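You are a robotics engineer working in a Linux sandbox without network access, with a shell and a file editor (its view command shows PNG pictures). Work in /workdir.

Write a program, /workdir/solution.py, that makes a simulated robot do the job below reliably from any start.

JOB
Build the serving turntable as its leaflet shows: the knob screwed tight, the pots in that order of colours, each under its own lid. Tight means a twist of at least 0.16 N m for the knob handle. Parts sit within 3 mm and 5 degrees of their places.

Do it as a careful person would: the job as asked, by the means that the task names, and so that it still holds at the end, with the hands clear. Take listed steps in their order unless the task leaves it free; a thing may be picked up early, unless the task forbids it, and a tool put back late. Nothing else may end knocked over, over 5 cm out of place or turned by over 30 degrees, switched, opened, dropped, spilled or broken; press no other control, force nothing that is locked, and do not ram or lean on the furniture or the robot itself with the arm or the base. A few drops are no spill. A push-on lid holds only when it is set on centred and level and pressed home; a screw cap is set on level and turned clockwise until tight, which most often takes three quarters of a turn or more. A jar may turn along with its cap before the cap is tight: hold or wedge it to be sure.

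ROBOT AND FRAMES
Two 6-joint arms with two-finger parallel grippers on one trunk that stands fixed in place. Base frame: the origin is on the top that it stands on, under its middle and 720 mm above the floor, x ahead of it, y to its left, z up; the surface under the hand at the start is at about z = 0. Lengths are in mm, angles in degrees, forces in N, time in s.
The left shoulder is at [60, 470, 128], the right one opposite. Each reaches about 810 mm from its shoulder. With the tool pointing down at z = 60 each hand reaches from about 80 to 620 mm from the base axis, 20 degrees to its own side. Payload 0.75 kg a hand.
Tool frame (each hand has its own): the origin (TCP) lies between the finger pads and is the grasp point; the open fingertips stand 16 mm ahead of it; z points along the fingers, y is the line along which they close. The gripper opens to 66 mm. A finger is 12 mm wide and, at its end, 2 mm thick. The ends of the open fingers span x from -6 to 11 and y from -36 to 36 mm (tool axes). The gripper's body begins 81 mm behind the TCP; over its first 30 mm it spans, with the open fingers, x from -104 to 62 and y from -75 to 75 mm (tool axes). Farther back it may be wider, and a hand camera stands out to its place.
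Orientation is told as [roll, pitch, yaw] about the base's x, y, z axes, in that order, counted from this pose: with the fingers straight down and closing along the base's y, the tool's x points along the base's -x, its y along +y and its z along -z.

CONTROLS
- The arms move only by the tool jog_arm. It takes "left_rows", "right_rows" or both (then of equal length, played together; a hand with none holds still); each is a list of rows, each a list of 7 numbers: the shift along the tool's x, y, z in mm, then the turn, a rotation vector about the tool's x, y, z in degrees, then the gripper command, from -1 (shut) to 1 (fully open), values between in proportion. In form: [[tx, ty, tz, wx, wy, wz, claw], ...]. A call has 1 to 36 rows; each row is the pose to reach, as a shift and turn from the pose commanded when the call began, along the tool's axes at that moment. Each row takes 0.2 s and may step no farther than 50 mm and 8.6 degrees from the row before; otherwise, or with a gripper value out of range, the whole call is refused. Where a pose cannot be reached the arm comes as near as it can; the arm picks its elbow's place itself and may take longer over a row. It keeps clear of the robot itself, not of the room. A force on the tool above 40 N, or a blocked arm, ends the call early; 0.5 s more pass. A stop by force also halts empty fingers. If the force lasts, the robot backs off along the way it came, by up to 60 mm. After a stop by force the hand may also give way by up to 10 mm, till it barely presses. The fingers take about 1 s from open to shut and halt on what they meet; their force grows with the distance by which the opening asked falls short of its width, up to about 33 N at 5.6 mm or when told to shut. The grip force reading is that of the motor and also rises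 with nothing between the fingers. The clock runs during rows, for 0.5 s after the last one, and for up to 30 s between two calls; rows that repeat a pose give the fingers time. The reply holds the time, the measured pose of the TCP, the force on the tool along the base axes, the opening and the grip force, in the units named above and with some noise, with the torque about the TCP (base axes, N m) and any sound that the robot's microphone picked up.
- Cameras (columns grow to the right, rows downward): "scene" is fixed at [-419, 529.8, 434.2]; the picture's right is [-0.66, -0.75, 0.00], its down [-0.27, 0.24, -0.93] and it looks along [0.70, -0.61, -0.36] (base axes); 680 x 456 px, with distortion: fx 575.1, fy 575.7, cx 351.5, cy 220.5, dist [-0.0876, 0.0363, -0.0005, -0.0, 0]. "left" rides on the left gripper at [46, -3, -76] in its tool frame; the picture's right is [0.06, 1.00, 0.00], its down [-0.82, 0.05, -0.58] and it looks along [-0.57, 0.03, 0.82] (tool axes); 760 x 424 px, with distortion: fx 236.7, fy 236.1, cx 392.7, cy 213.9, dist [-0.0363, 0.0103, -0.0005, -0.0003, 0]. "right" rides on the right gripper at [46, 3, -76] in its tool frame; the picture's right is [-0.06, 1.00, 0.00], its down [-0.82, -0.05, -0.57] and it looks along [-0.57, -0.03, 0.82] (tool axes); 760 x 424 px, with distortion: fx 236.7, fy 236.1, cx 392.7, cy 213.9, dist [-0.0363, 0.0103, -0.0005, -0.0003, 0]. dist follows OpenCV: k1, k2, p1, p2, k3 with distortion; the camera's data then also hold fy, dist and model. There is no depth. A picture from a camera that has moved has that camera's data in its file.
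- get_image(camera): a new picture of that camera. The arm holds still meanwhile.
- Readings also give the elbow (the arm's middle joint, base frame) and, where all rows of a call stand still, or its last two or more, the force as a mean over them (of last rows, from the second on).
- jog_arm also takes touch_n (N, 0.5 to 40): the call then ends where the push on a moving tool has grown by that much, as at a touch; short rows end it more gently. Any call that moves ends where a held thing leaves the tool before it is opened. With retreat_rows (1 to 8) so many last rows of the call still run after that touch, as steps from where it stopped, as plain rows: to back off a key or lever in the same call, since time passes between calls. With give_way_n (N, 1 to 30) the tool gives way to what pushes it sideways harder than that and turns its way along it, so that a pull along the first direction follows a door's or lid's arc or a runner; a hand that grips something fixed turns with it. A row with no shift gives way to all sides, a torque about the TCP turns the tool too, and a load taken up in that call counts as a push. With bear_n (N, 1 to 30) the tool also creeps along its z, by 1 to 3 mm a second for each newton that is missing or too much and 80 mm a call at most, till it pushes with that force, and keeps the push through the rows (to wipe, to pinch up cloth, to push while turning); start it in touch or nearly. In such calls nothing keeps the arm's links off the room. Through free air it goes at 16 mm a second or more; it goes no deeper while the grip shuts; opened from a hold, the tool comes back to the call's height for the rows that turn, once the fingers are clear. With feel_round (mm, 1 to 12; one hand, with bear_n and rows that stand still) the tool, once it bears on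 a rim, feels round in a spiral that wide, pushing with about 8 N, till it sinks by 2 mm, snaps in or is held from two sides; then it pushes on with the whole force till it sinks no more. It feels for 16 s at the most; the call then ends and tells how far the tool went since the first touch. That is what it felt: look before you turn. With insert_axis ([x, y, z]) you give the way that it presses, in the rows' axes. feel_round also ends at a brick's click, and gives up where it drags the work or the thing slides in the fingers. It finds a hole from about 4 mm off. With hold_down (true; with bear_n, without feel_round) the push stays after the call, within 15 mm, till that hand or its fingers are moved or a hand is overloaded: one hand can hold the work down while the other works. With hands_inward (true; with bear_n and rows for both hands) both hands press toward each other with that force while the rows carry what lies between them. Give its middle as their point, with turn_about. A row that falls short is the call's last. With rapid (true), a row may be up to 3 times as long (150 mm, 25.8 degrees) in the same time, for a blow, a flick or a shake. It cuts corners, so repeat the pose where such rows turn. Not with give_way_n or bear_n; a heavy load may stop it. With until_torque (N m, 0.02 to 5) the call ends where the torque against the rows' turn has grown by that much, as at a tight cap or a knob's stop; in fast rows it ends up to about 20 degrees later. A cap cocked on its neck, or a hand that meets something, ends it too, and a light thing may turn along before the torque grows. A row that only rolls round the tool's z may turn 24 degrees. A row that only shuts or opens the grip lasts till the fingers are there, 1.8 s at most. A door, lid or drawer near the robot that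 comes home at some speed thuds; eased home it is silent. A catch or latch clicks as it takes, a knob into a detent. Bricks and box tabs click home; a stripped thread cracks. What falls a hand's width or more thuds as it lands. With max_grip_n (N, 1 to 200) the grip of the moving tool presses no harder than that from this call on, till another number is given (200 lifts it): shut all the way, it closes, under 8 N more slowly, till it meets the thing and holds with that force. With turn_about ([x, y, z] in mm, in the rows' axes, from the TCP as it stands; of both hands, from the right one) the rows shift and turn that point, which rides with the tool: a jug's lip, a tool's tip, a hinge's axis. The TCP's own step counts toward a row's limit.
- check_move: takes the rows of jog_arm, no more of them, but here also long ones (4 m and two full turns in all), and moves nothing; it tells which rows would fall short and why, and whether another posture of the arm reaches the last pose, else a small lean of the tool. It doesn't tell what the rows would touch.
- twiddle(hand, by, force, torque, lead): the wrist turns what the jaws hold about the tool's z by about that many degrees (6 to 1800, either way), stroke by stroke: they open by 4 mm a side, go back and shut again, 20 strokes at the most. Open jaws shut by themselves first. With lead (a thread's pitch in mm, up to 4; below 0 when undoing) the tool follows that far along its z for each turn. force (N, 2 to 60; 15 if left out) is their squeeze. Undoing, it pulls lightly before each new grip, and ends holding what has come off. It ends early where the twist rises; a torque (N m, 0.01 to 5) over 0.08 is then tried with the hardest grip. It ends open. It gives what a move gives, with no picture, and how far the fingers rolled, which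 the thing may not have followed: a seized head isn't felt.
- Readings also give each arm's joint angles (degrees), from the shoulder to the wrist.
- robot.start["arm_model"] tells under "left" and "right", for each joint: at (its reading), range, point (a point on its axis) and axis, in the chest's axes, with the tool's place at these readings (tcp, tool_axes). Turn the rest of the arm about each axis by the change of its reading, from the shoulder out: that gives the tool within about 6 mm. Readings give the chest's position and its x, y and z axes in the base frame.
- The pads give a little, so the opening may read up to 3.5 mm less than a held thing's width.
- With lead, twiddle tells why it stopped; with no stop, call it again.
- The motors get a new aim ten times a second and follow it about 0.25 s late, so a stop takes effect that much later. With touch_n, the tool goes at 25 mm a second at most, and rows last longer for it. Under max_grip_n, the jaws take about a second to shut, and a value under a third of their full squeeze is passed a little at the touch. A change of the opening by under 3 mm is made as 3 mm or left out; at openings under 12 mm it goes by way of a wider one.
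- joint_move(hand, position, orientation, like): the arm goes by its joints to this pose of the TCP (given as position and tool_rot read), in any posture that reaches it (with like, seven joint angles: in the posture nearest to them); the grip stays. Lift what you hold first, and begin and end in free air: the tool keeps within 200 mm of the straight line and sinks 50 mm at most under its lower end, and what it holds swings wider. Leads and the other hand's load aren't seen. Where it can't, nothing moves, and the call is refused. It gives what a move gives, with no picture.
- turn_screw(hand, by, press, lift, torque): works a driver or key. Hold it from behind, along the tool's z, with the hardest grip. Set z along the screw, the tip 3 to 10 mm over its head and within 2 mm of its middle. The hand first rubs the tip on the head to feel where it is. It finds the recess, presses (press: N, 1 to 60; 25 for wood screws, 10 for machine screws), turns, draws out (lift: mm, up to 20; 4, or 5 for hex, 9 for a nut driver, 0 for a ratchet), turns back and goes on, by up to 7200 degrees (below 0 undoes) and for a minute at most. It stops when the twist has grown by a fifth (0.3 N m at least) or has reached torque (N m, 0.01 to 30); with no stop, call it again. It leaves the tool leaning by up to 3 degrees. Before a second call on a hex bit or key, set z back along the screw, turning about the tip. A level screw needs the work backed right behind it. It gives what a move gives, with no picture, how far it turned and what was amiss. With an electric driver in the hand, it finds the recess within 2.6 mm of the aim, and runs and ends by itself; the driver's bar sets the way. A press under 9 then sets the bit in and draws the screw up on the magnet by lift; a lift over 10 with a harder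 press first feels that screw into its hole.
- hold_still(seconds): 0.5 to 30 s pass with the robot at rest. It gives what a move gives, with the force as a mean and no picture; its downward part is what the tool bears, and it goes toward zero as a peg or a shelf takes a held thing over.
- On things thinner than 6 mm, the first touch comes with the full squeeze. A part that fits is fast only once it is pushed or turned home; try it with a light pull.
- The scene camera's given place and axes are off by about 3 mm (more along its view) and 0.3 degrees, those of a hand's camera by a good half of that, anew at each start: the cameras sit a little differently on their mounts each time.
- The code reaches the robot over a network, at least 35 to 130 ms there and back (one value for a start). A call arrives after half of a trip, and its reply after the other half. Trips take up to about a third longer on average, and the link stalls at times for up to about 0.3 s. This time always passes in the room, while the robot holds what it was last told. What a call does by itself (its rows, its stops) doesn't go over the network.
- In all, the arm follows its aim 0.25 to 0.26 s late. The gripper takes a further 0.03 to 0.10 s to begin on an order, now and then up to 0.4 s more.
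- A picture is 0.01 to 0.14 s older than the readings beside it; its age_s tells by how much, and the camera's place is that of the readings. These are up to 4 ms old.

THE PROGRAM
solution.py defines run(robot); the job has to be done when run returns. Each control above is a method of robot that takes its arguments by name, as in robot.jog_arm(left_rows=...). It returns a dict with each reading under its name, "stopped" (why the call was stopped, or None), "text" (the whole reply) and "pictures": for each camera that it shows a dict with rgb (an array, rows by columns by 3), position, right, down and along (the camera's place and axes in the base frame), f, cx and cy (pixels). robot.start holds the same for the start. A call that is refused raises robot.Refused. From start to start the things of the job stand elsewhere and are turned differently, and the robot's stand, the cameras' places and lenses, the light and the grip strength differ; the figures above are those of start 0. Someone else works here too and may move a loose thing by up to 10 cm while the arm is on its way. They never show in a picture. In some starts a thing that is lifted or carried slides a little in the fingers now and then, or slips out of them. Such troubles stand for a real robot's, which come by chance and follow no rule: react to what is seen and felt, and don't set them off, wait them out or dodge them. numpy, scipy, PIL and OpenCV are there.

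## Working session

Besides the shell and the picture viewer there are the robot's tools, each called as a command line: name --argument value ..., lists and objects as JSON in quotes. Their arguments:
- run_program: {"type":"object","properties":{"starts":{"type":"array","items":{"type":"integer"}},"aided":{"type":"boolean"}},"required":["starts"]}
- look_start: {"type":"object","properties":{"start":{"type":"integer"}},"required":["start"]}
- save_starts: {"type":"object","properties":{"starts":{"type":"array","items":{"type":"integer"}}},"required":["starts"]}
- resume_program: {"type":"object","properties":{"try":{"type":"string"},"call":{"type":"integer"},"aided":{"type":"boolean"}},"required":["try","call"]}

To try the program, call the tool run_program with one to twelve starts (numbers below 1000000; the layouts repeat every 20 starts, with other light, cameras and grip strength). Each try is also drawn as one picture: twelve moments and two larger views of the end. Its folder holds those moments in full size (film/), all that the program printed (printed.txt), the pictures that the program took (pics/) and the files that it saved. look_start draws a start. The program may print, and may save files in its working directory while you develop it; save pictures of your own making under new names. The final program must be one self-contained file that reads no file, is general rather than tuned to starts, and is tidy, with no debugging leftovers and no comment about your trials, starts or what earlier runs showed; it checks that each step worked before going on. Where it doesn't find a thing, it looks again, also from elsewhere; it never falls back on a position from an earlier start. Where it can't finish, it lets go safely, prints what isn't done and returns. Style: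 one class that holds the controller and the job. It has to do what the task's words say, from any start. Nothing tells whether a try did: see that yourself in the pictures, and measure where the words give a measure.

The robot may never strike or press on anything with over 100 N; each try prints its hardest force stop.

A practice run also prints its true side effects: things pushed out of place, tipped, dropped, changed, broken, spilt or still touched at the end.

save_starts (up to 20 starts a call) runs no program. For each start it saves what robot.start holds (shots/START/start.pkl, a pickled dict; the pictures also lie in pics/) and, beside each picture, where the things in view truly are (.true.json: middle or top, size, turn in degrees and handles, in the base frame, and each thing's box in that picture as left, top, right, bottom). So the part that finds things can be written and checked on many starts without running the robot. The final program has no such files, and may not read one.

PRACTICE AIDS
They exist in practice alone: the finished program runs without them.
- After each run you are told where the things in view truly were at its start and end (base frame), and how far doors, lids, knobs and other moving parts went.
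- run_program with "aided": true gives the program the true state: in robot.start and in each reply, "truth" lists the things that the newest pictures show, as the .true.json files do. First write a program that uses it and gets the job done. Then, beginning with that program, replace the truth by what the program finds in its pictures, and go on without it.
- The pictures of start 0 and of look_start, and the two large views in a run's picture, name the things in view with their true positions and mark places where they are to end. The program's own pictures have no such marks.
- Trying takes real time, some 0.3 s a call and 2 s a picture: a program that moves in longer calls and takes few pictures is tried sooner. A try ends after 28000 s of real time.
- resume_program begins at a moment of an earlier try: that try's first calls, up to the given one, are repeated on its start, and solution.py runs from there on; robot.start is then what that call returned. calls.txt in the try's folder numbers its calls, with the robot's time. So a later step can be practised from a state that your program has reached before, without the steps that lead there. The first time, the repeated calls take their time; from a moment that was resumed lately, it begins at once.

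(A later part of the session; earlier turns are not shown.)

View /workdir/view/a.jpg

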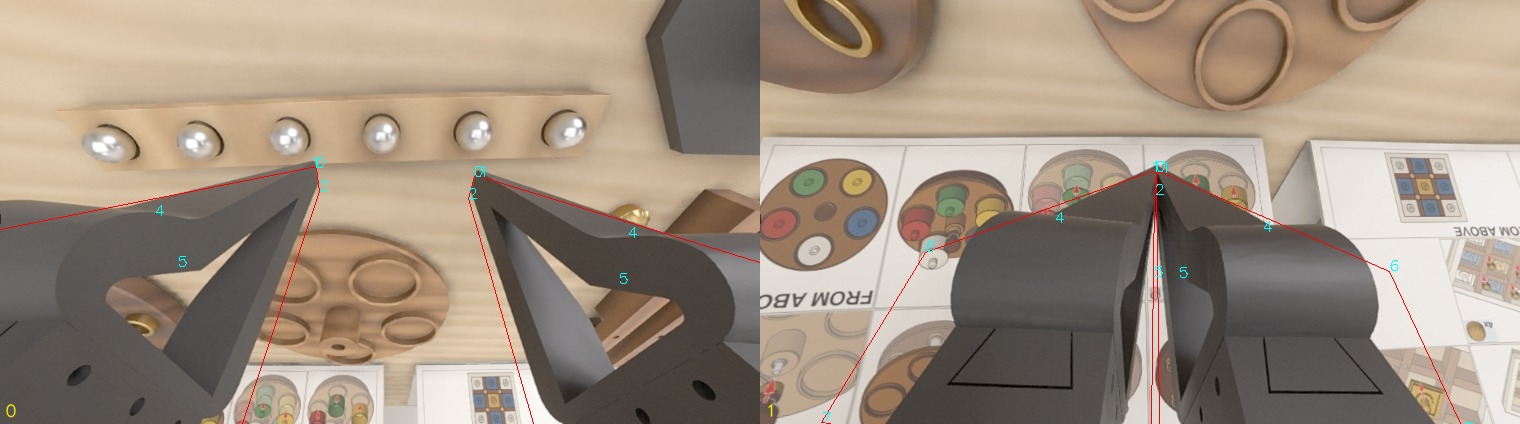

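```bash
cd /workdir && ls -la . dev runs view && cat dev/kin.py dev/vis0.py dev/geo.py dev/mont.py
```

```text
.:
total 36
drwxr-xr-x  8 agent agent 4096 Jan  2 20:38 .
drwxr-xr-x 22 root  root  4096 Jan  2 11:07 ..
drwxr-xr-x  3 agent agent 4096 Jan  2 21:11 dev
drwxr-xr-x  2 agent agent 4096 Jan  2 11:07 pics
drwxr-xr-x 10 agent agent 4096 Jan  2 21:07 runs
drwxr-xr-x 22 agent agent 4096 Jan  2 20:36 shots
-rw-r--r--  1 agent agent 1680 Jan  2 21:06 solution.py
drwxr-xr-x  3 agent agent 4096 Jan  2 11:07 start0
drwxr-xr-x  2 agent agent 4096 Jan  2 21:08 view

dev:
total 232
drwxr-xr-x 3 agent agent  4096 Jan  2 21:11 .
drwxr-xr-x 8 agent agent  4096 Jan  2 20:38 ..
drwxr-xr-x 2 agent agent  4096 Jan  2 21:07 __pycache__
-rw-r--r-- 1 agent agent  1128 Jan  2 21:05 errfit.py
-rw-r--r-- 1 agent agent  1901 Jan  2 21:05 errfit2.py
-rw-r--r-- 1 agent agent  2770 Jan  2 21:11 fing.py
-rw-r--r-- 1 agent agent  6851 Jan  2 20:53 geo.py
-rw-r--r-- 1 agent agent  1301 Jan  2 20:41 kin.py
-rw-r--r-- 1 agent agent  1108 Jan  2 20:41 mont.py
-rw-r--r-- 1 agent agent   856 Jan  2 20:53 posefit.py
-rw-r--r-- 1 agent agent 87479 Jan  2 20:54 poses_005_0.pkl
-rw-r--r-- 1 agent agent 16781 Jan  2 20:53 poses_005_3.pkl
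-rw-r--r-- 1 agent agent 72461 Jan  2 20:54 poses_005_5.pkl
-rw-r--r-- 1 agent agent   698 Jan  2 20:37 tab.py
-rw-r--r-- 1 agent agent  1449 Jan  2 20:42 vis0.py

runs:
total 40
drwxr-xr-x 10 agent agent 4096 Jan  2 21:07 .
drwxr-xr-x  8 agent agent 4096 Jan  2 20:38 ..
drwxr-xr-x  3 agent agent 4096 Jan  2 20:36 002_start1
drwxr-xr-x  4 agent agent 4096 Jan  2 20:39 003_start0
drwxr-xr-x  4 agent agent 4096 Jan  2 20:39 004_start0
drwxr-xr-x  4 agent agent 4096 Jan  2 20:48 005_start0
drwxr-xr-x  4 agent agent 4096 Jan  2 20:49 005_start3
drwxr-xr-x  4 agent agent 4096 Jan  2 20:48 005_start5
drwxr-xr-x  4 agent agent 4096 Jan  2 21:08 006_start1
drwxr-xr-x  4 agent agent 4096 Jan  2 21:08 006_start22

view:
total 5740
drwxr-xr-x 2 agent agent    4096 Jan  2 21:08 .
drwxr-xr-x 8 agent agent    4096 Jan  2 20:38 ..
-rw-r--r-- 1 agent agent  122162 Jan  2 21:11 a.jpg
-rw-r--r-- 1 agent agent  467224 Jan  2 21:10 a.png
-rw-r--r-- 1 agent agent  435939 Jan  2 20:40 b.jpg
-rw-r--r-- 1 agent agent  722943 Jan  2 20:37 m_left_0.jpg
-rw-r--r-- 1 agent agent  777556 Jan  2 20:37 m_left_10.jpg
-rw-r--r-- 1 agent agent  629383 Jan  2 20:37 m_right_0.jpg
-rw-r--r-- 1 agent agent  687416 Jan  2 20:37 m_right_10.jpg
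-rw-r--r-- 1 agent agent  970082 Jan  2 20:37 m_scene_0.jpg
-rw-r--r-- 1 agent agent 1041010 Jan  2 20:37 m_scene_10.jpg
import numpy as np
from scipy.spatial.transform import Rotation as Rot
R0=np.diag([-1.,1,-1])
def rot(rpy): return Rot.from_euler('xyz',rpy,degrees=True).as_matrix()@R0
def rv(w): return Rot.from_rotvec(w,degrees=True).as_matrix()
def lg(R): return Rot.from_matrix(R).as_rotvec(degrees=True)
J=[0,1,3,4,5,6]
class Kin:
    def __init__(s,start,h):
        m=start['arm_model'][h]; c=np.array(start['chest position'])
        s.at=np.array(m['at'])[J]; s.pt=np.array(m['point'])[J]+c; s.ax=np.array(m['axis'])[J]; s.ax/=np.linalg.norm(s.ax,axis=1)[:,None]
        s.p=np.array(m['tcp'])+c; u,_,v=np.linalg.svd(np.array(m['tool_axes']).T); s.R=u@v
    def fk(s,q,full=False):
        R=np.eye(3); t=np.zeros(3); A=[];P=[]
        for i in range(6):
            A.append(R@s.ax[i]); P.append(R@s.pt[i]+t)
            Ri=rv(s.ax[i]*(q[i]-s.at[i])); t=t+R@(s.pt[i]-Ri@s.pt[i]); R=R@Ri
        p=R@s.p+t; A=np.array(A); P=np.array(P)
        if full: return p,R@s.R,np.vstack([np.cross(A,p-P).T*np.pi/180,A.T]),P,A
        return p,R@s.R
    def ik(s,p,R,q):
        q=np.array(q,float)
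        for _ in range(30):
            a,b,Jm,_,_=s.fk(q,True); e=np.r_[p-a,lg(R@b.T)]
            d=np.linalg.solve(Jm,e); d*=min(1,20/np.abs(d).max()); q+=d
            if np.abs(d).max()<1e-4: break
        return q
import numpy as np, cv2, pickle, json
from scipy.optimize import least_squares
from kin import *
class View:
    def __init__(s,pic):
        s.rgb=pic['rgb']; s.f=np.array([pic['f'],pic['fy']]); s.c=np.array([pic['cx'],pic['cy']]); s.d=np.array(pic['dist'])
        u,_,v=np.linalg.svd(np.array([pic['right'],pic['down'],pic['along']]).T); s.R=u@v; s.p=np.array(pic['position'],float)
        s.R0=s.R.copy(); s.p0=s.p.copy()
        s.img=cv2.GaussianBlur(np.log(s.rgb.astype(np.float32)+25),(0,0),0.7)
        s.mask=np.ones(s.rgb.shape[:2],np.uint8)
    def project(s,X,R=None,p=None):
        R=s.R if R is None else R; p=s.p if p is None else p
        c=(X-p)@R; z=np.maximum(c[...,2],1); x=c[...,0]/z; y=c[...,1]/z
        r=np.minimum(x*x+y*y,6); k=1+r*(s.d[0]+r*s.d[1])
        return np.stack([x*k+2*s.d[2]*x*y+s.d[3]*(r+2*x*x), y*k+s.d[2]*(r+2*y*y)+2*s.d[3]*x*y],-1)*s.f+s.c
    def ray(s,u):
        K=np.array([[s.f[0],0,s.c[0]],[0,s.f[1],s.c[1]],[0,0,1]])
        n=cv2.undistortPointsIter(np.array(u,float).reshape(-1,1,2),K,s.d,None,None,(3,30,1e-9)).reshape(-1,2)
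        d=np.c_[n,np.ones(len(n))]@s.R.T
        return d/np.linalg.norm(d,axis=1)[:,None]
    def onplane(s,u,z):
        d=s.ray(u); return s.p+d*((z-s.p[2])/d[:,2])[:,None]
    def sample(s,img,u,interp=cv2.INTER_LINEAR):
        u=u.astype(np.float32)
        if u.ndim==2: return cv2.remap(img,u[None],None,interp)[0]
        return cv2.remap(img,u,None,interp)
import sys; sys.path.insert(0,'/workdir/dev')
from vis0 import *
from mont import *
np.set_printoptions(precision=2,suppress=True,linewidth=200)
G=dict(bR=100.,bZ=20.,sR=75.,sO=14.55,sI=10.3,sZ=30.1,pR=115.1,pZ=8.2,wR=77.1,wO=32.9,wI=29.0,wZ=17.7,hR=18.9,hI=6.5,hZ=44.,
       cR=28.,cI=24.,cZ=42.,lR=28.,lZ=10.)
def circles(G,kind):
    # cx,cy,z,r,polarity(+1: inside brighter)
    if kind=='base':
        L=[(0,0,G['bZ'],G['bR'],-1)]
        for k in range(6):
            a=np.radians(60*k); c=G['sR']*np.array([np.cos(a),np.sin(a)])
            L+=[(*c,G['sZ'],G['sO'],1),(*c,G['sZ'],G['sI'],-1)]
    if kind=='platter':
        L=[(0,0,G['pZ'],G['pR'],0),(0,0,G['hZ'],G['hI'],-1),(0,0,G['hZ'],G['hR'],0)]
        for k in range(5):
            a=np.radians(72*k+90); c=G['wR']*np.array([np.cos(a),np.sin(a)])
            L+=[(*c,G['wZ'],G['wO'],1),(*c,G['wZ'],G['wI'],-1)]
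    if kind=='pot': L=[(0,0,G['cZ'],G['cR'],0),(0,0,G['cZ'],G['cI'],-1)]
    if kind=='lid': L=[(0,0,G['lZ'],G['lR'],0)]
    return np.array(L,float)
def sample_idx(kind):
    C=circles(G,kind); I=[];A=[]
    for i,c in enumerate(C):
        n=int(np.clip(c[3]*1.0,16,90)); I+=[i]*n; A+=list(np.arange(n)*2*np.pi/n)
    return np.array(I),np.array(A)
def pts(G,o,I,A,dr=0):
    C=circles(G,o['kind'])[I]; y=np.radians(o['yaw']); c,s=np.cos(y),np.sin(y)
    return np.c_[o['x']+c*C[:,0]-s*C[:,1]+(C[:,3]+dr)*np.cos(A),o['y']+s*C[:,0]+c*C[:,1]+(C[:,3]+dr)*np.sin(A),C[:,2]+o.get('z',0)]
def finger_mask(v):
    a=v.rgb.astype(int); m=((a.max(2)<95)&(a.max(2)-a.min(2)<14)).astype(np.uint8)
    m=cv2.morphologyEx(m,cv2.MORPH_OPEN,np.ones((5,5)))
    n,l,st,_=cv2.connectedComponentsWithStats(m); m=np.isin(l,[i for i in range(1,n) if st[i,4]>4000]).astype(np.uint8)
    m=cv2.morphologyEx(m,cv2.MORPH_CLOSE,np.ones((15,15)))
    v.mask=1-cv2.dilate(m,np.ones((9,9))); v.mask[:3]=0;v.mask[-3:]=0;v.mask[:,:3]=0;v.mask[:,-3:]=0
def measure(v,o,w):
    I,A=sample_idx(o['kind']); X=pts(G,o,I,A); u=v.project(X); t=v.project(pts(G,o,I,A+.01))-u; t/=np.linalg.norm(t,axis=1)[:,None]+1e-9
    n=np.c_[t[:,1],-t[:,0]]; n*=np.sign(((v.project(pts(G,o,I,A,.5))-u)*n).sum(1))[:,None]
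    pol=circles(G,o['kind'])[I,4]
    ok=(v.sample(v.mask,u,cv2.INTER_NEAREST)>0)&((X-v.p)@v.R[:,2]>20)
    far=(np.c_[np.cos(A),np.sin(A)]*(X-v.p)[:,:2]).sum(1)>0
    if o['kind'] in('base','platter','pot'): ok&=far|(I>0)
    s=np.arange(-w-1,w+1.01,.5); P=v.sample(v.img,u[:,None]+s[None,:,None]*n[:,None])
    D=P[:,2:]-P[:,:-2]; s=s[1:-1]; M=np.linalg.norm(D,axis=2); M=np.where(pol[:,None]*D.sum(2)>0,0,M)
    pk=(M[:,1:-1]>=M[:,:-2])&(M[:,1:-1]>M[:,2:]); S=np.where(pk,np.sqrt(M[:,1:-1])*np.exp(-.5*(s[1:-1]/(w*.6))**2),0)
    j=S.argmax(1)+1; r=np.arange(len(j)); a,b,c=M[r,j-1],M[r,j],M[r,j+1]
    d=s[j]+.25*(a-c)/np.minimum(a-2*b+c,-1e-6)
    ok&=(S.max(1)>0)&(b>.06)
    return I[ok],A[ok],(u+d[:,None]*n)[ok],n[ok]
def refine(v,objs,ws=(8,6,4,3,2,2)):
    for w in ws:
        M=[(o,)+measure(v,o,w) for o in objs]
        X=np.vstack([pts(G,o,I,A) for o,I,A,u,n in M]); U=np.vstack([m[3] for m in M]); N=np.vstack([m[4] for m in M])
        f=lambda x: np.r_[((v.project(X,rv(x[:3])@v.R,v.p+x[3:])-U)*N).sum(1),x[:3]/10,x[3:]/30]
        r=least_squares(f,np.zeros(6),loss='cauchy',f_scale=w/4)
        v.R=rv(r.x[:3])@v.R; v.p=v.p+r.x[3:]
    return len(X),np.median(np.abs(r.fun))
def coarse(v,objs,span=7):
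    gx=cv2.Sobel(v.img,cv2.CV_32F,1,0)/8; gy=cv2.Sobel(v.img,cv2.CV_32F,0,1)/8
    T=np.dstack([(gx*gx).sum(2),(gx*gy).sum(2),(gy*gy).sum(2)]); m=np.sqrt(T[...,0]+T[...,2])+1e-6
    T=T/(m*m)[...,None]*np.clip(m/.06,0,1)[...,None]**2*v.mask[...,None]; T=np.dstack([T[...,0]-T[...,2],2*T[...,1]]); T=cv2.GaussianBlur(T,(0,0),2.)
    X=np.vstack([pts(G,o,*sample_idx(o['kind'])) for o in objs]); X2=np.vstack([pts(G,o,sample_idx(o['kind'])[0],sample_idx(o['kind'])[1]+.01) for o in objs])
    k=(X-v.p)@v.R[:,2]>30; X=X[k]; X2=X2[k]
    t=v.project(X2)-v.project(X); a=2*np.arctan2(t[:,0],-t[:,1]); E=np.c_[np.cos(a),np.sin(a)]
    tcp=v.p+v.R@np.array([0,-6,89.])
    def sc(x):
        Rr=rv(x[:3]); return (v.sample(T,v.project(X,Rr@v.R,tcp+Rr@(v.p-tcp)+x[3:]))*E).sum()
    rng=np.random.default_rng(0); sg=np.array([span/2]*3+[5]*3); C=rng.normal(size=(4000,6))*sg; S=np.array([sc(x) for x in C])
    for it in range(7):
        b=np.argsort(-S)[:12]; C=np.vstack([C[b],np.repeat(C[b],40,0)+rng.normal(size=(480,6))*sg*.3*.75**it]); S=np.array([sc(x) for x in C])
    x=C[S.argmax()]; Rr=rv(x[:3]); v.R=Rr@v.R; v.p=tcp+Rr@(v.p-tcp)+x[3:]
def draw(v,objs,s=2):
    im=cv2.resize(v.rgb[...,::-1].copy(),None,fx=s,fy=s,interpolation=cv2.INTER_CUBIC)
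    for o in objs:
        X=pts(G,o,*sample_idx(o['kind'])); X=X[(X-v.p)@v.R[:,2]>30]
        for u in v.project(X): cv2.circle(im,tuple(((u+.5)*s-.5).round().astype(int).tolist()),1,(255,255,0),-1)
    return im
def objs_of(things):
    nm={'turntable base':'base','platter':'platter','relish pot':'pot','pot lid':'lid'}
    return [dict(kind=nm[t['name']],x=t['centre'][0],y=t['centre'][1],yaw=t['yaw']) for t in things if t['name'] in nm]
def joint(V,objs,free,w=2):
    M=[(vi,oi)+measure(v,o,w) for vi,v in enumerate(V) for oi,o in enumerate(objs)]; M=[m for m in M if len(m[2])>8]
    nv,no=len(V),len(objs)
    def un(x):
        g=dict(G); g.update({k:G[k]+d for k,d in zip(free,x)}); x=x[len(free):]
        O=[dict(o,x=o['x']+d[0],y=o['y']+d[1],yaw=o['yaw']+d[2]) for o,d in zip(objs,x[:3*no].reshape(-1,3))]
        return g,O,[(rv(d[:3])@v.R,v.p+d[3:]) for v,d in zip(V,x[3*no:].reshape(-1,6))]
    def f(x):
        g,O,C=un(x)
        return np.concatenate([((V[vi].project(pts(g,O[oi],I,A),*C[vi])-u)*n).sum(1) for vi,oi,I,A,u,n in M]+[x*.02]+[np.array([o['x']-o['x0'],o['y']-o['y0']])*.7 for o in O])
    r=least_squares(f,np.zeros(len(free)+3*no+6*nv),loss='cauchy',f_scale=.4,max_nfev=12)
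    g,O,C=un(r.x); G.update(g)
    for o,p in zip(objs,O): o.update(p)
    for v,c in zip(V,C): v.R,v.p=c
    return np.median(np.abs(r.fun))
if __name__=='__main__':
    log=pickle.load(open('runs/004_start0/log.pkl','rb')); pics=[d['pic'] for d in log if d['tag']=='pic']
    objs=objs_of(json.load(open('shots/0/pics/000_scene.true.json'))['things'])
    objs[1]['y']+=2
    for o in objs: o['x0'],o['y0']=o['x'],o['y']
    V=[View(pics[i]) for i in (0,1,4,5,6,7,9,10,11,12,13,14,17)]
    for v in V:
        finger_mask(v); coarse(v,objs); print(refine(v,objs),lg(v.R@v.R0.T),v.p-v.p0)
    free=[k for k in G if k not in('bR','cZ')]
    for it,w in enumerate((3,2,2,1.5)):
        print(joint(V,objs,free,w),{k:round(float(x),1) for k,x in G.items()})
    for v in V: print(lg(v.R@v.R0.T),v.p-v.p0, (v.p+v.R@[0,-6,89])-(v.p0+v.R0@[0,-6,89]))
    print([(o['kind'],round(o['x']-o['x0'],1),round(o['y']-o['y0'],1),round(o['yaw'],1)) for o in objs])
    mont([draw(V[i],objs) for i in (0,3,9,11)],'view/a.jpg',2,.67)
import cv2,numpy as np,sys
def mont(files,out,cols=2,scale=1.0,labels=None):
    ims=[cv2.imread(f) if isinstance(f,str) else f for f in files]
    ims=[cv2.resize(i,None,fx=scale,fy=scale,interpolation=cv2.INTER_AREA if scale<1 else cv2.INTER_CUBIC) for i in ims]
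    h=max(i.shape[0] for i in ims); w=max(i.shape[1] for i in ims)
    o=[]
    for k,(f,i) in enumerate(zip(files,ims)):
        i=cv2.copyMakeBorder(i,0,h-i.shape[0],0,w-i.shape[1],0)
        t=labels[k] if labels else (f.split('/')[-1][:-4] if isinstance(f,str) else str(k))
        cv2.putText(i,t,(5,h-8),0,0.55,(0,255,255),1,cv2.LINE_AA); o.append(i)
    while len(o)%cols: o.append(np.zeros((h,w,3),np.uint8))
    cv2.imwrite(out,np.vstack([np.hstack(o[r:r+cols]) for r in range(0,len(o),cols)]),[cv2.IMWRITE_JPEG_QUALITY,92])
if __name__=='__main__':
    mont(sys.argv[4:],sys.argv[1],int(sys.argv[2]),float(sys.argv[3]))
def crop(f,x0,y0,x1,y1,s,flip=False):
    i=(cv2.imread(f) if isinstance(f,str) else f)[max(0,y0):y1,max(0,x0):x1]
    if flip: i=i[::-1,::-1]
    return cv2.resize(i,None,fx=s,fy=s,interpolation=cv2.INTER_CUBIC)
```

```bash
cd /workdir && cat solution.py && cat dev/tab.py && python3 dev/tab.py
```

```text
import sys; sys.path.insert(0,'/workdir/dev')
from kin import *
import pickle
W=np.array([.2,1.05,.62,.45,.3,.2])
def run(robot):
    S=robot.start; K={h:Kin(S,h) for h in('left','right')}; q={};qc={}; log=[]
    def read(r):
        for h in K: q[h]=K[h].ik(np.array(r[h+'_position']),rot(r[h+'_tool_rot']),np.array(r[h+'_joint angles'])[J])
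    read(S); qc={h:q[h].copy() for h in K}
    def send(Q,tag,claw=1):
        a={}
        for h,path in Q.items():
            P,R=K[h].fk(qc[h]); a[h+'_rows']=[]
            for x in path:
                p,r=K[h].fk(x); a[h+'_rows'].append([*(R.T@(p-P)),*lg(R.T@r),claw])
            qc[h]=np.array(path[-1])
        r=robot.jog_arm(**a); read(r)
        if r['stopped'] or 'reach' in r['text']: print(r['text'][-400:])
        log.append(dict(tag=tag,q=dict(q),qc=dict(qc),F={h:np.r_[r[h+'_contact_force'],r[h+'_ft_torque']] for h in K},t=r['clock']))
    def goto(T,n=14):
        send({h:[qc[h]+(K[h].ik(np.array(p,float),rot([0,0,0]),q[h])-qc[h])*(i+1)/n for i in range(n)] for h,p in T.items()},'go')
    for T in ({'left':[300,150,150],'right':[300,-150,150]},{'left':[250,330,120],'right':[250,-350,120]}):
        goto(T)
        for sg in (1,-1):
            send({h:[qc[h]+sg*3*(i+1)/3*np.array([1,1,-1,1,1,1]) for i in range(3)] for h in K},'rev')
            for i in range(14): send({h:[qc[h]+sg*.05*np.array([1,1,-1,1,1,1])] for h in K},'tiny')
            for d in (.3,.3,.3,.6,.6,.6): send({h:[qc[h]+sg*d*np.array([1,1,-1,1,1,1])] for h in K},'mid')
            for d in (.6,.6,.6): send({h:[qc[h]+sg*d*(i+1)/5*np.array([1,1,-1,1,1,1]) for i in range(5)] for h in K},'slow')
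    pickle.dump(log,open('log.pkl','wb'))
import json,pickle
for s in range(20):
    t=json.load(open(f'shots/{s}/pics/000_scene.true.json'))['things']
    st=pickle.load(open(f'shots/{s}/start.pkl','rb'))
    print('---',s,'L',st['left_position'],'R',st['right_position'],'scene',st['pictures']['scene']['position'], st['pictures']['scene']['rgb'].shape, st['pictures']['left']['rgb'].shape,st['pictures']['left']['f'], st['chest position'])
    d={}
    for x in t: d.setdefault(x['name'],[]).append(x)
    for n,l in d.items():
        print('  ',n,l[0]['size'],l[0]['foot_top_z'],[(int(x['centre'][0]),int(x['centre'][1])) for x in l], l[0]['yaw'], [k for k in l[0] if k not in('name','centre','size','yaw','tilt','foot_top_z','box')])
--- 0 L [290.2, 1.0, 215.7] R [370.2, -345.2, 291.8] scene [-419.   529.8  434.2] (456, 680, 3) (424, 760, 3) 236.7 [0.1, 0.1, 128.1]
   turntable base [200.0, 200.0, 99.0] [0.0, 99.0] [(356, -89)] -83.0 []
   steel ball [20.0, 20.0, 20.0] [11.0, 31.0] [(147, 332), (150, 280), (153, 228), (156, 176), (159, 124), (162, 72)] -87.0 []
   platter [227.0, 229.0, 44.0] [0.0, 44.0] [(352, 186)] -89.0 []
   relish pot [56.0, 56.0, 42.0] [0.0, 42.0] [(395, -267), (551, -261), (295, -285), (522, -397)] -108.0 []
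   pot lid [56.0, 56.0, 31.0] [0.0, 31.0] [(119, -331), (147, -180), (296, -471), (217, -317)] -123.0 []
--- 1 L [351.3, 47.2, 215.5] R [295.6, -195.3, 306.5] scene [-289.2  762.4  400.5] (456, 680, 3) (424, 760, 3) 236.7 [0.1, 0.1, 128.0]
   turntable base [200.0, 200.0, 99.0] [0.0, 99.0] [(343, -9)] -100.0 []
   steel ball [20.0, 20.0, 20.0] [11.0, 31.0] [(153, 276), (159, 225), (164, 173), (170, 121), (176, 70)] -84.0 []
   platter [227.0, 229.0, 44.0] [0.0, 44.0] [(358, 283)] -97.0 []
   relish pot [56.0, 56.0, 42.0] [0.0, 42.0] [(410, -177), (536, -142), (323, -178), (504, -266), (421, -255)] -81.0 []
   pot lid [56.0, 56.0, 31.0] [0.0, 31.0] [(153, -366), (154, -120), (375, -346), (177, -230)] -86.0 []
--- 2 L [290.1, 11.2, 215.0] R [316.5, -333.2, 306.5] scene [-459.6  950.   639. ] (456, 680, 3) (424, 760, 3) 236.7 [-0.1, -0.1, 128.0]
   turntable base [200.0, 200.0, 99.0] [0.0, 99.0] [(317, -62)] -90.0 []
   steel ball [20.0, 20.0, 20.0] [11.0, 31.0] [(169, 245), (170, 193), (172, 141), (173, 89)] -88.0 []
   platter [227.0, 229.0, 44.0] [0.0, 44.0] [(346, 252)] -78.0 []
   relish pot [56.0, 56.0, 42.0] [0.0, 42.0] [(403, -227), (508, -231), (296, -218), (522, -345), (405, -327)] -107.0 []
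   pot lid [56.0, 56.0, 31.0] [0.0, 31.0] [(97, -290), (145, -124), (348, -412), (219, -350), (307, -317)] -112.0 []
--- 3 L [350.9, 47.3, 215.9] R [286.5, -208.0, 285.2] scene [-283.2 -658.7  433.5] (456, 680, 3) (424, 760, 3) 236.7 [-0.1, -0.2, 127.8]
   turntable base [200.0, 200.0, 99.0] [0.0, 99.0] [(351, -13)] -93.0 []
   steel ball [20.0, 20.0, 20.0] [11.0, 31.0] [(189, 362), (186, 310), (184, 258), (181, 206), (178, 154), (176, 102)] -93.0 []
   platter [227.0, 229.0, 44.0] [0.0, 44.0] [(352, 272)] -82.0 []
   relish pot [56.0, 56.0, 42.0] [0.0, 42.0] [(411, -179), (500, -179), (326, -176), (590, -197)] -99.0 []
   pot lid [56.0, 56.0, 31.0] [0.0, 31.0] [(111, -326), (190, -109), (238, -375), (231, -272)] -105.0 []
--- 4 L [290.2, 5.0, 215.7] R [314.0, -277.1, 328.1] scene [-335.3 -724.3  470.9] (456, 680, 3) (424, 760, 3) 236.7 [0.1, 0.1, 128.0]
   turntable base [200.0, 200.0, 99.0] [0.0, 99.0] [(341, -70)] -89.0 []
   steel ball [20.0, 20.0, 20.0] [11.0, 31.0] [(168, 356), (174, 304), (180, 252), (186, 201), (192, 149), (198, 97)] -83.0 []
   platter [227.0, 229.0, 44.0] [0.0, 44.0] [(359, 209)] -85.0 []
   relish pot [56.0, 56.0, 42.0] [0.0, 42.0] [(395, -224), (490, -220), (304, -220), (507, -294)] -73.0 []
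   pot lid [56.0, 56.0, 31.0] [0.0, 31.0] [(200, -405), (92, -113), (384, -421), (219, -243)] -112.0 []
--- 5 L [342.2, 93.5, 244.9] R [438.9, -359.7, 217.4] scene [-277.4  655.2  521.9] (456, 680, 3) (424, 760, 3) 236.7 [0.0, -0.1, 128.0]
   turntable base [200.0, 200.0, 99.0] [0.0, 99.0] [(322, 10)] -94.0 []
   steel ball [20.0, 20.0, 20.0] [11.0, 31.0] [(108, 308), (111, 256), (114, 204), (117, 152), (120, 100), (123, 48)] -87.0 []
   platter [227.0, 229.0, 44.0] [0.0, 44.0] [(279, 255)] -91.0 []
   relish pot [56.0, 56.0, 42.0] [0.0, 42.0] [(386, -148), (467, -186), (306, -179), (604, -213)] -93.0 []
   pot lid [56.0, 56.0, 31.0] [0.0, 31.0] [(186, -351), (124, -151), (402, -382), (125, -246)] -69.0 []
--- 6 L [343.0, 89.5, 245.5] R [336.1, -248.9, 264.9] scene [-540.4 1020.4  496.4] (456, 680, 3) (424, 760, 3) 236.7 [-0.1, -0.1, 128.0]
   turntable base [200.0, 200.0, 99.0] [0.0, 99.0] [(331, -21)] -93.0 []
   steel ball [20.0, 20.0, 20.0] [11.0, 31.0] [(123, 312), (112, 261), (100, 210), (89, 160), (77, 109)] -103.0 []
   platter [227.0, 229.0, 44.0] [0.0, 44.0] [(345, 291)] -101.0 []
   relish pot [56.0, 56.0, 42.0] [0.0, 42.0] [(415, -185), (493, -172), (297, -178), (527, -271), (427, -274)] -95.0 []
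   pot lid [56.0, 56.0, 31.0] [0.0, 31.0] [(95, -317), (118, -140), (225, -376), (209, -284)] -106.0 []
--- 7 L [349.9, 56.5, 216.0] R [372.0, -252.1, 217.9] scene [ -14.3   66.3 1069.5] (456, 680, 3) (424, 760, 3) 236.7 [-0.1, 0.1, 127.9]
   turntable base [200.0, 200.0, 99.0] [0.0, 99.0] [(345, 4)] -80.0 []
   steel ball [20.0, 20.0, 20.0] [11.0, 31.0] [(92, 324), (105, 274), (119, 224), (133, 174), (147, 124), (161, 74)] -75.0 []
   platter [227.0, 229.0, 44.0] [0.0, 44.0] [(334, 270)] -95.0 []
   relish pot [56.0, 56.0, 42.0] [0.0, 42.0] [(401, -177), (526, -144), (303, -159), (516, -251)] -84.0 []
   pot lid [56.0, 56.0, 31.0] [0.0, 31.0] [(142, -361), (123, -46), (236, -365), (142, -169)] -94.0 []
--- 8 L [339.9, 102.0, 216.5] R [361.3, -262.5, 217.7] scene [ 65.9 884.3 459.5] (456, 680, 3) (424, 760, 3) 236.7 [0.1, 0.1, 128.0]
   turntable base [200.0, 200.0, 99.0] [0.0, 99.0] [(305, -5)] -77.0 []
   steel ball [20.0, 20.0, 20.0] [11.0, 31.0] [(194, 442), (192, 390), (190, 338), (188, 286), (186, 234), (184, 182)] -92.0 []
   platter [227.0, 229.0, 44.0] [0.0, 44.0] [(357, 284)] -92.0 []
   relish pot [56.0, 56.0, 42.0] [0.0, 42.0] [(412, -176), (523, -180), (325, -181), (605, -177)] -88.0 []
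   pot lid [56.0, 56.0, 31.0] [0.0, 31.0] [(93, -288), (241, -186), (284, -372), (222, -280)] -110.0 []
--- 9 L [289.4, 19.6, 215.8] R [285.3, -343.7, 273.0] scene [-670.2  820.8  537.6] (456, 680, 3) (424, 760, 3) 236.7 [-0.0, -0.1, 128.0]
   turntable base [200.0, 200.0, 99.0] [0.0, 99.0] [(275, -95)] -86.0 []
   steel ball [20.0, 20.0, 20.0] [11.0, 31.0] [(158, 340), (165, 289), (171, 237), (178, 186), (185, 134), (192, 83)] -82.0 []
   platter [227.0, 229.0, 44.0] [0.0, 44.0] [(350, 177)] -87.0 []
   relish pot [56.0, 56.0, 42.0] [0.0, 42.0] [(407, -253), (436, -154), (323, -274), (489, -342)] -90.0 []
   pot lid [56.0, 56.0, 31.0] [0.0, 31.0] [(196, -445), (162, -263), (291, -442), (161, -356)] -101.0 []
--- 10 L [353.1, 34.4, 216.1] R [269.8, -230.6, 335.2] scene [-585.8  961.6  516.2] (456, 680, 3) (424, 760, 3) 236.7 [-0.1, -0.0, 128.1]
   turntable base [200.0, 200.0, 99.0] [0.0, 99.0] [(345, -5)] -78.0 []
   steel ball [20.0, 20.0, 20.0] [11.0, 31.0] [(94, 288), (103, 237), (112, 186), (121, 135), (131, 83), (140, 32)] -80.0 []
   platter [227.0, 229.0, 44.0] [0.0, 44.0] [(333, 285)] -79.0 []
   relish pot [56.0, 56.0, 42.0] [0.0, 42.0] [(390, -170), (528, -149), (315, -170), (509, -267), (409, -267)] -91.0 []
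   pot lid [56.0, 56.0, 31.0] [0.0, 31.0] [(208, -340), (235, -183), (363, -376)] -74.0 []
--- 11 L [343.8, 87.0, 216.2] R [392.9, -251.0, 217.5] scene [  20.5  158.  1055. ] (456, 680, 3) (424, 760, 3) 236.7 [-0.1, -0.1, 127.9]
   turntable base [200.0, 200.0, 99.0] [0.0, 99.0] [(369, -4)] -90.0 []
   steel ball [20.0, 20.0, 20.0] [11.0, 31.0] [(159, 305), (167, 254), (175, 202), (183, 151), (191, 100), (199, 48)] -81.0 []
   platter [227.0, 229.0, 44.0] [0.0, 44.0] [(352, 270)] -89.0 []
   relish pot [56.0, 56.0, 42.0] [0.0, 42.0] [(399, -178), (540, -176), (298, -179), (510, -278)] -74.0 []
   pot lid [56.0, 56.0, 31.0] [0.0, 31.0] [(146, -352), (152, -122), (239, -373), (186, -255)] -54.0 []
--- 12 L [395.9, 469.8, 204.1] R [373.0, -398.9, 312.2] scene [   7.7 -882.7  552.3] (456, 680, 3) (424, 760, 3) 236.7 [0.2, 0.1, 128.2]
   turntable base [200.0, 200.0, 99.0] [0.0, 99.0] [(350, -75)] -89.0 []
   steel ball [20.0, 20.0, 20.0] [11.0, 31.0] [(169, 351), (172, 299), (176, 248), (180, 196), (183, 144), (187, 92)] -86.0 []
   platter [227.0, 229.0, 44.0] [0.0, 44.0] [(341, 161)] -90.0 []
   relish pot [56.0, 56.0, 42.0] [0.0, 42.0] [(414, -259), (519, -265), (324, -268), (552, -357)] -94.0 []
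   pot lid [56.0, 56.0, 31.0] [0.0, 31.0] [(211, -459), (169, -274), (299, -478), (210, -371)] -124.0 []
--- 13 L [353.6, 29.1, 215.5] R [354.3, -222.9, 217.4] scene [-541.7 1027.3  462.4] (456, 680, 3) (424, 760, 3) 236.7 [-0.1, -0.1, 128.2]
   turntable base [200.0, 200.0, 99.0] [0.0, 99.0] [(327, -3)] -86.0 []
   steel ball [20.0, 20.0, 20.0] [11.0, 31.0] [(133, 306), (132, 254), (130, 202), (128, 150), (126, 98)] -92.0 []
   platter [227.0, 229.0, 44.0] [0.0, 44.0] [(351, 310)] -85.0 []
   relish pot [56.0, 56.0, 42.0] [0.0, 42.0] [(409, -170), (499, -183), (315, -172), (533, -284), (401, -280)] -64.0 []
   pot lid [56.0, 56.0, 31.0] [0.0, 31.0] [(109, -70), (222, -373), (229, -253), (206, -164)] -52.0 []
--- 14 L [351.0, 53.4, 216.3] R [302.2, -185.8, 278.6] scene [ -156.9 -1132.    661.5] (456, 680, 3) (424, 760, 3) 236.7 [0.1, -0.0, 128.0]
   turntable base [200.0, 200.0, 99.0] [0.0, 99.0] [(350, 2)] -90.0 []
   steel ball [20.0, 20.0, 20.0] [11.0, 31.0] [(204, 292), (184, 244), (164, 196), (143, 148), (123, 100), (103, 52)] -113.0 []
   platter [227.0, 229.0, 44.0] [0.0, 44.0] [(370, 259)] -90.0 []
   relish pot [56.0, 56.0, 42.0] [0.0, 42.0] [(383, -174), (488, -182), (298, -166), (523, -275), (391, -277)] -91.0 []
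   pot lid [56.0, 56.0, 31.0] [0.0, 31.0] [(143, -77), (247, -380), (207, -192)] -66.0 []
--- 15 L [352.4, 40.2, 215.7] R [297.9, -192.2, 255.0] scene [-555.   963.3  640.6] (456, 680, 3) (424, 760, 3) 236.7 [-0.0, -0.1, 127.8]
   turntable base [200.0, 200.0, 99.0] [0.0, 99.0] [(322, 6)] -95.0 []
   steel ball [20.0, 20.0, 20.0] [11.0, 31.0] [(22, 326), (46, 280), (71, 235), (96, 189), (120, 143), (145, 97)] -62.0 []
   platter [227.0, 229.0, 44.0] [0.0, 44.0] [(338, 277)] -78.0 []
   relish pot [56.0, 56.0, 42.0] [0.0, 42.0] [(397, -153), (488, -187), (295, -182), (499, -291)] -87.0 []
   pot lid [56.0, 56.0, 31.0] [0.0, 31.0] [(198, -389), (133, -150), (297, -378), (168, -246)] -92.0 []
--- 16 L [279.4, 80.0, 271.2] R [290.1, -203.6, 291.9] scene [ -80.   290.5 1440.7] (456, 680, 3) (424, 760, 3) 236.7 [-0.1, 0.1, 128.0]
   turntable base [200.0, 200.0, 99.0] [0.0, 99.0] [(361, 9)] -94.0 []
   steel ball [20.0, 20.0, 20.0] [11.0, 31.0] [(141, 321), (127, 270), (113, 220), (99, 170), (86, 120), (72, 70)] -105.0 []
   platter [227.0, 229.0, 44.0] [0.0, 44.0] [(324, 273)] -74.0 []
   relish pot [56.0, 56.0, 42.0] [0.0, 42.0] [(395, -163), (507, -166), (297, -148), (514, -300)] -81.0 []
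   pot lid [56.0, 56.0, 31.0] [0.0, 31.0] [(130, -269), (193, -73), (213, -367), (170, -168)] -95.0 []
--- 17 L [289.9, 10.4, 215.6] R [345.2, -407.3, 282.6] scene [  47.8 -121.6 1081. ] (456, 680, 3) (424, 760, 3) 236.7 [-0.1, -0.2, 128.0]
   turntable base [200.0, 200.0, 99.0] [0.0, 99.0] [(285, -87)] -92.0 []
   steel ball [20.0, 20.0, 20.0] [11.0, 31.0] [(166, 318), (175, 267), (183, 215), (191, 164), (200, 113), (208, 62)] -81.0 []
   platter [227.0, 229.0, 44.0] [0.0, 44.0] [(366, 191)] -89.0 []
   relish pot [56.0, 56.0, 42.0] [0.0, 42.0] [(400, -254), (487, -285), (313, -264), (568, -350)] -58.0 []
   pot lid [56.0, 56.0, 31.0] [0.0, 31.0] [(214, -485), (170, -265), (342, -495), (217, -358)] -82.0 []
--- 18 L [342.7, 89.5, 216.4] R [350.5, -228.2, 217.2] scene [ 46.6 813.9 431.5] (456, 680, 3) (424, 760, 3) 236.7 [-0.1, 0.1, 127.9]
   turntable base [200.0, 200.0, 99.0] [0.0, 99.0] [(340, -5)] -86.0 []
   steel ball [20.0, 20.0, 20.0] [11.0, 31.0] [(195, 325), (196, 274), (197, 222), (198, 170), (199, 118), (199, 66)] -89.0 []
   platter [227.0, 229.0, 44.0] [0.0, 44.0] [(360, 259)] -86.0 []
   relish pot [56.0, 56.0, 42.0] [0.0, 42.0] [(405, -162), (526, -174), (302, -159), (484, -274), (391, -272)] -72.0 []
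   pot lid [56.0, 56.0, 31.0] [0.0, 31.0] [(125, -256), (117, -96), (323, -394)] -99.0 []
--- 19 L [339.6, 101.5, 217.0] R [289.1, -205.2, 283.4] scene [-397.4  603.5  393.1] (456, 680, 3) (424, 760, 3) 236.7 [-0.1, 0.1, 127.9]
   turntable base [200.0, 200.0, 99.0] [0.0, 99.0] [(367, 16)] -97.0 []
   steel ball [20.0, 20.0, 20.0] [11.0, 31.0] [(211, 292), (197, 242), (183, 192), (169, 142), (155, 92), (141, 42)] -106.0 []
   platter [227.0, 229.0, 44.0] [0.0, 44.0] [(370, 259)] -90.0 []
   relish pot [56.0, 56.0, 42.0] [0.0, 42.0] [(418, -165), (490, -170), (342, -148), (533, -270)] -88.0 []
   pot lid [56.0, 56.0, 31.0] [0.0, 31.0] [(172, -358), (232, -155), (265, -350), (118, -145)] -122.0 []
```

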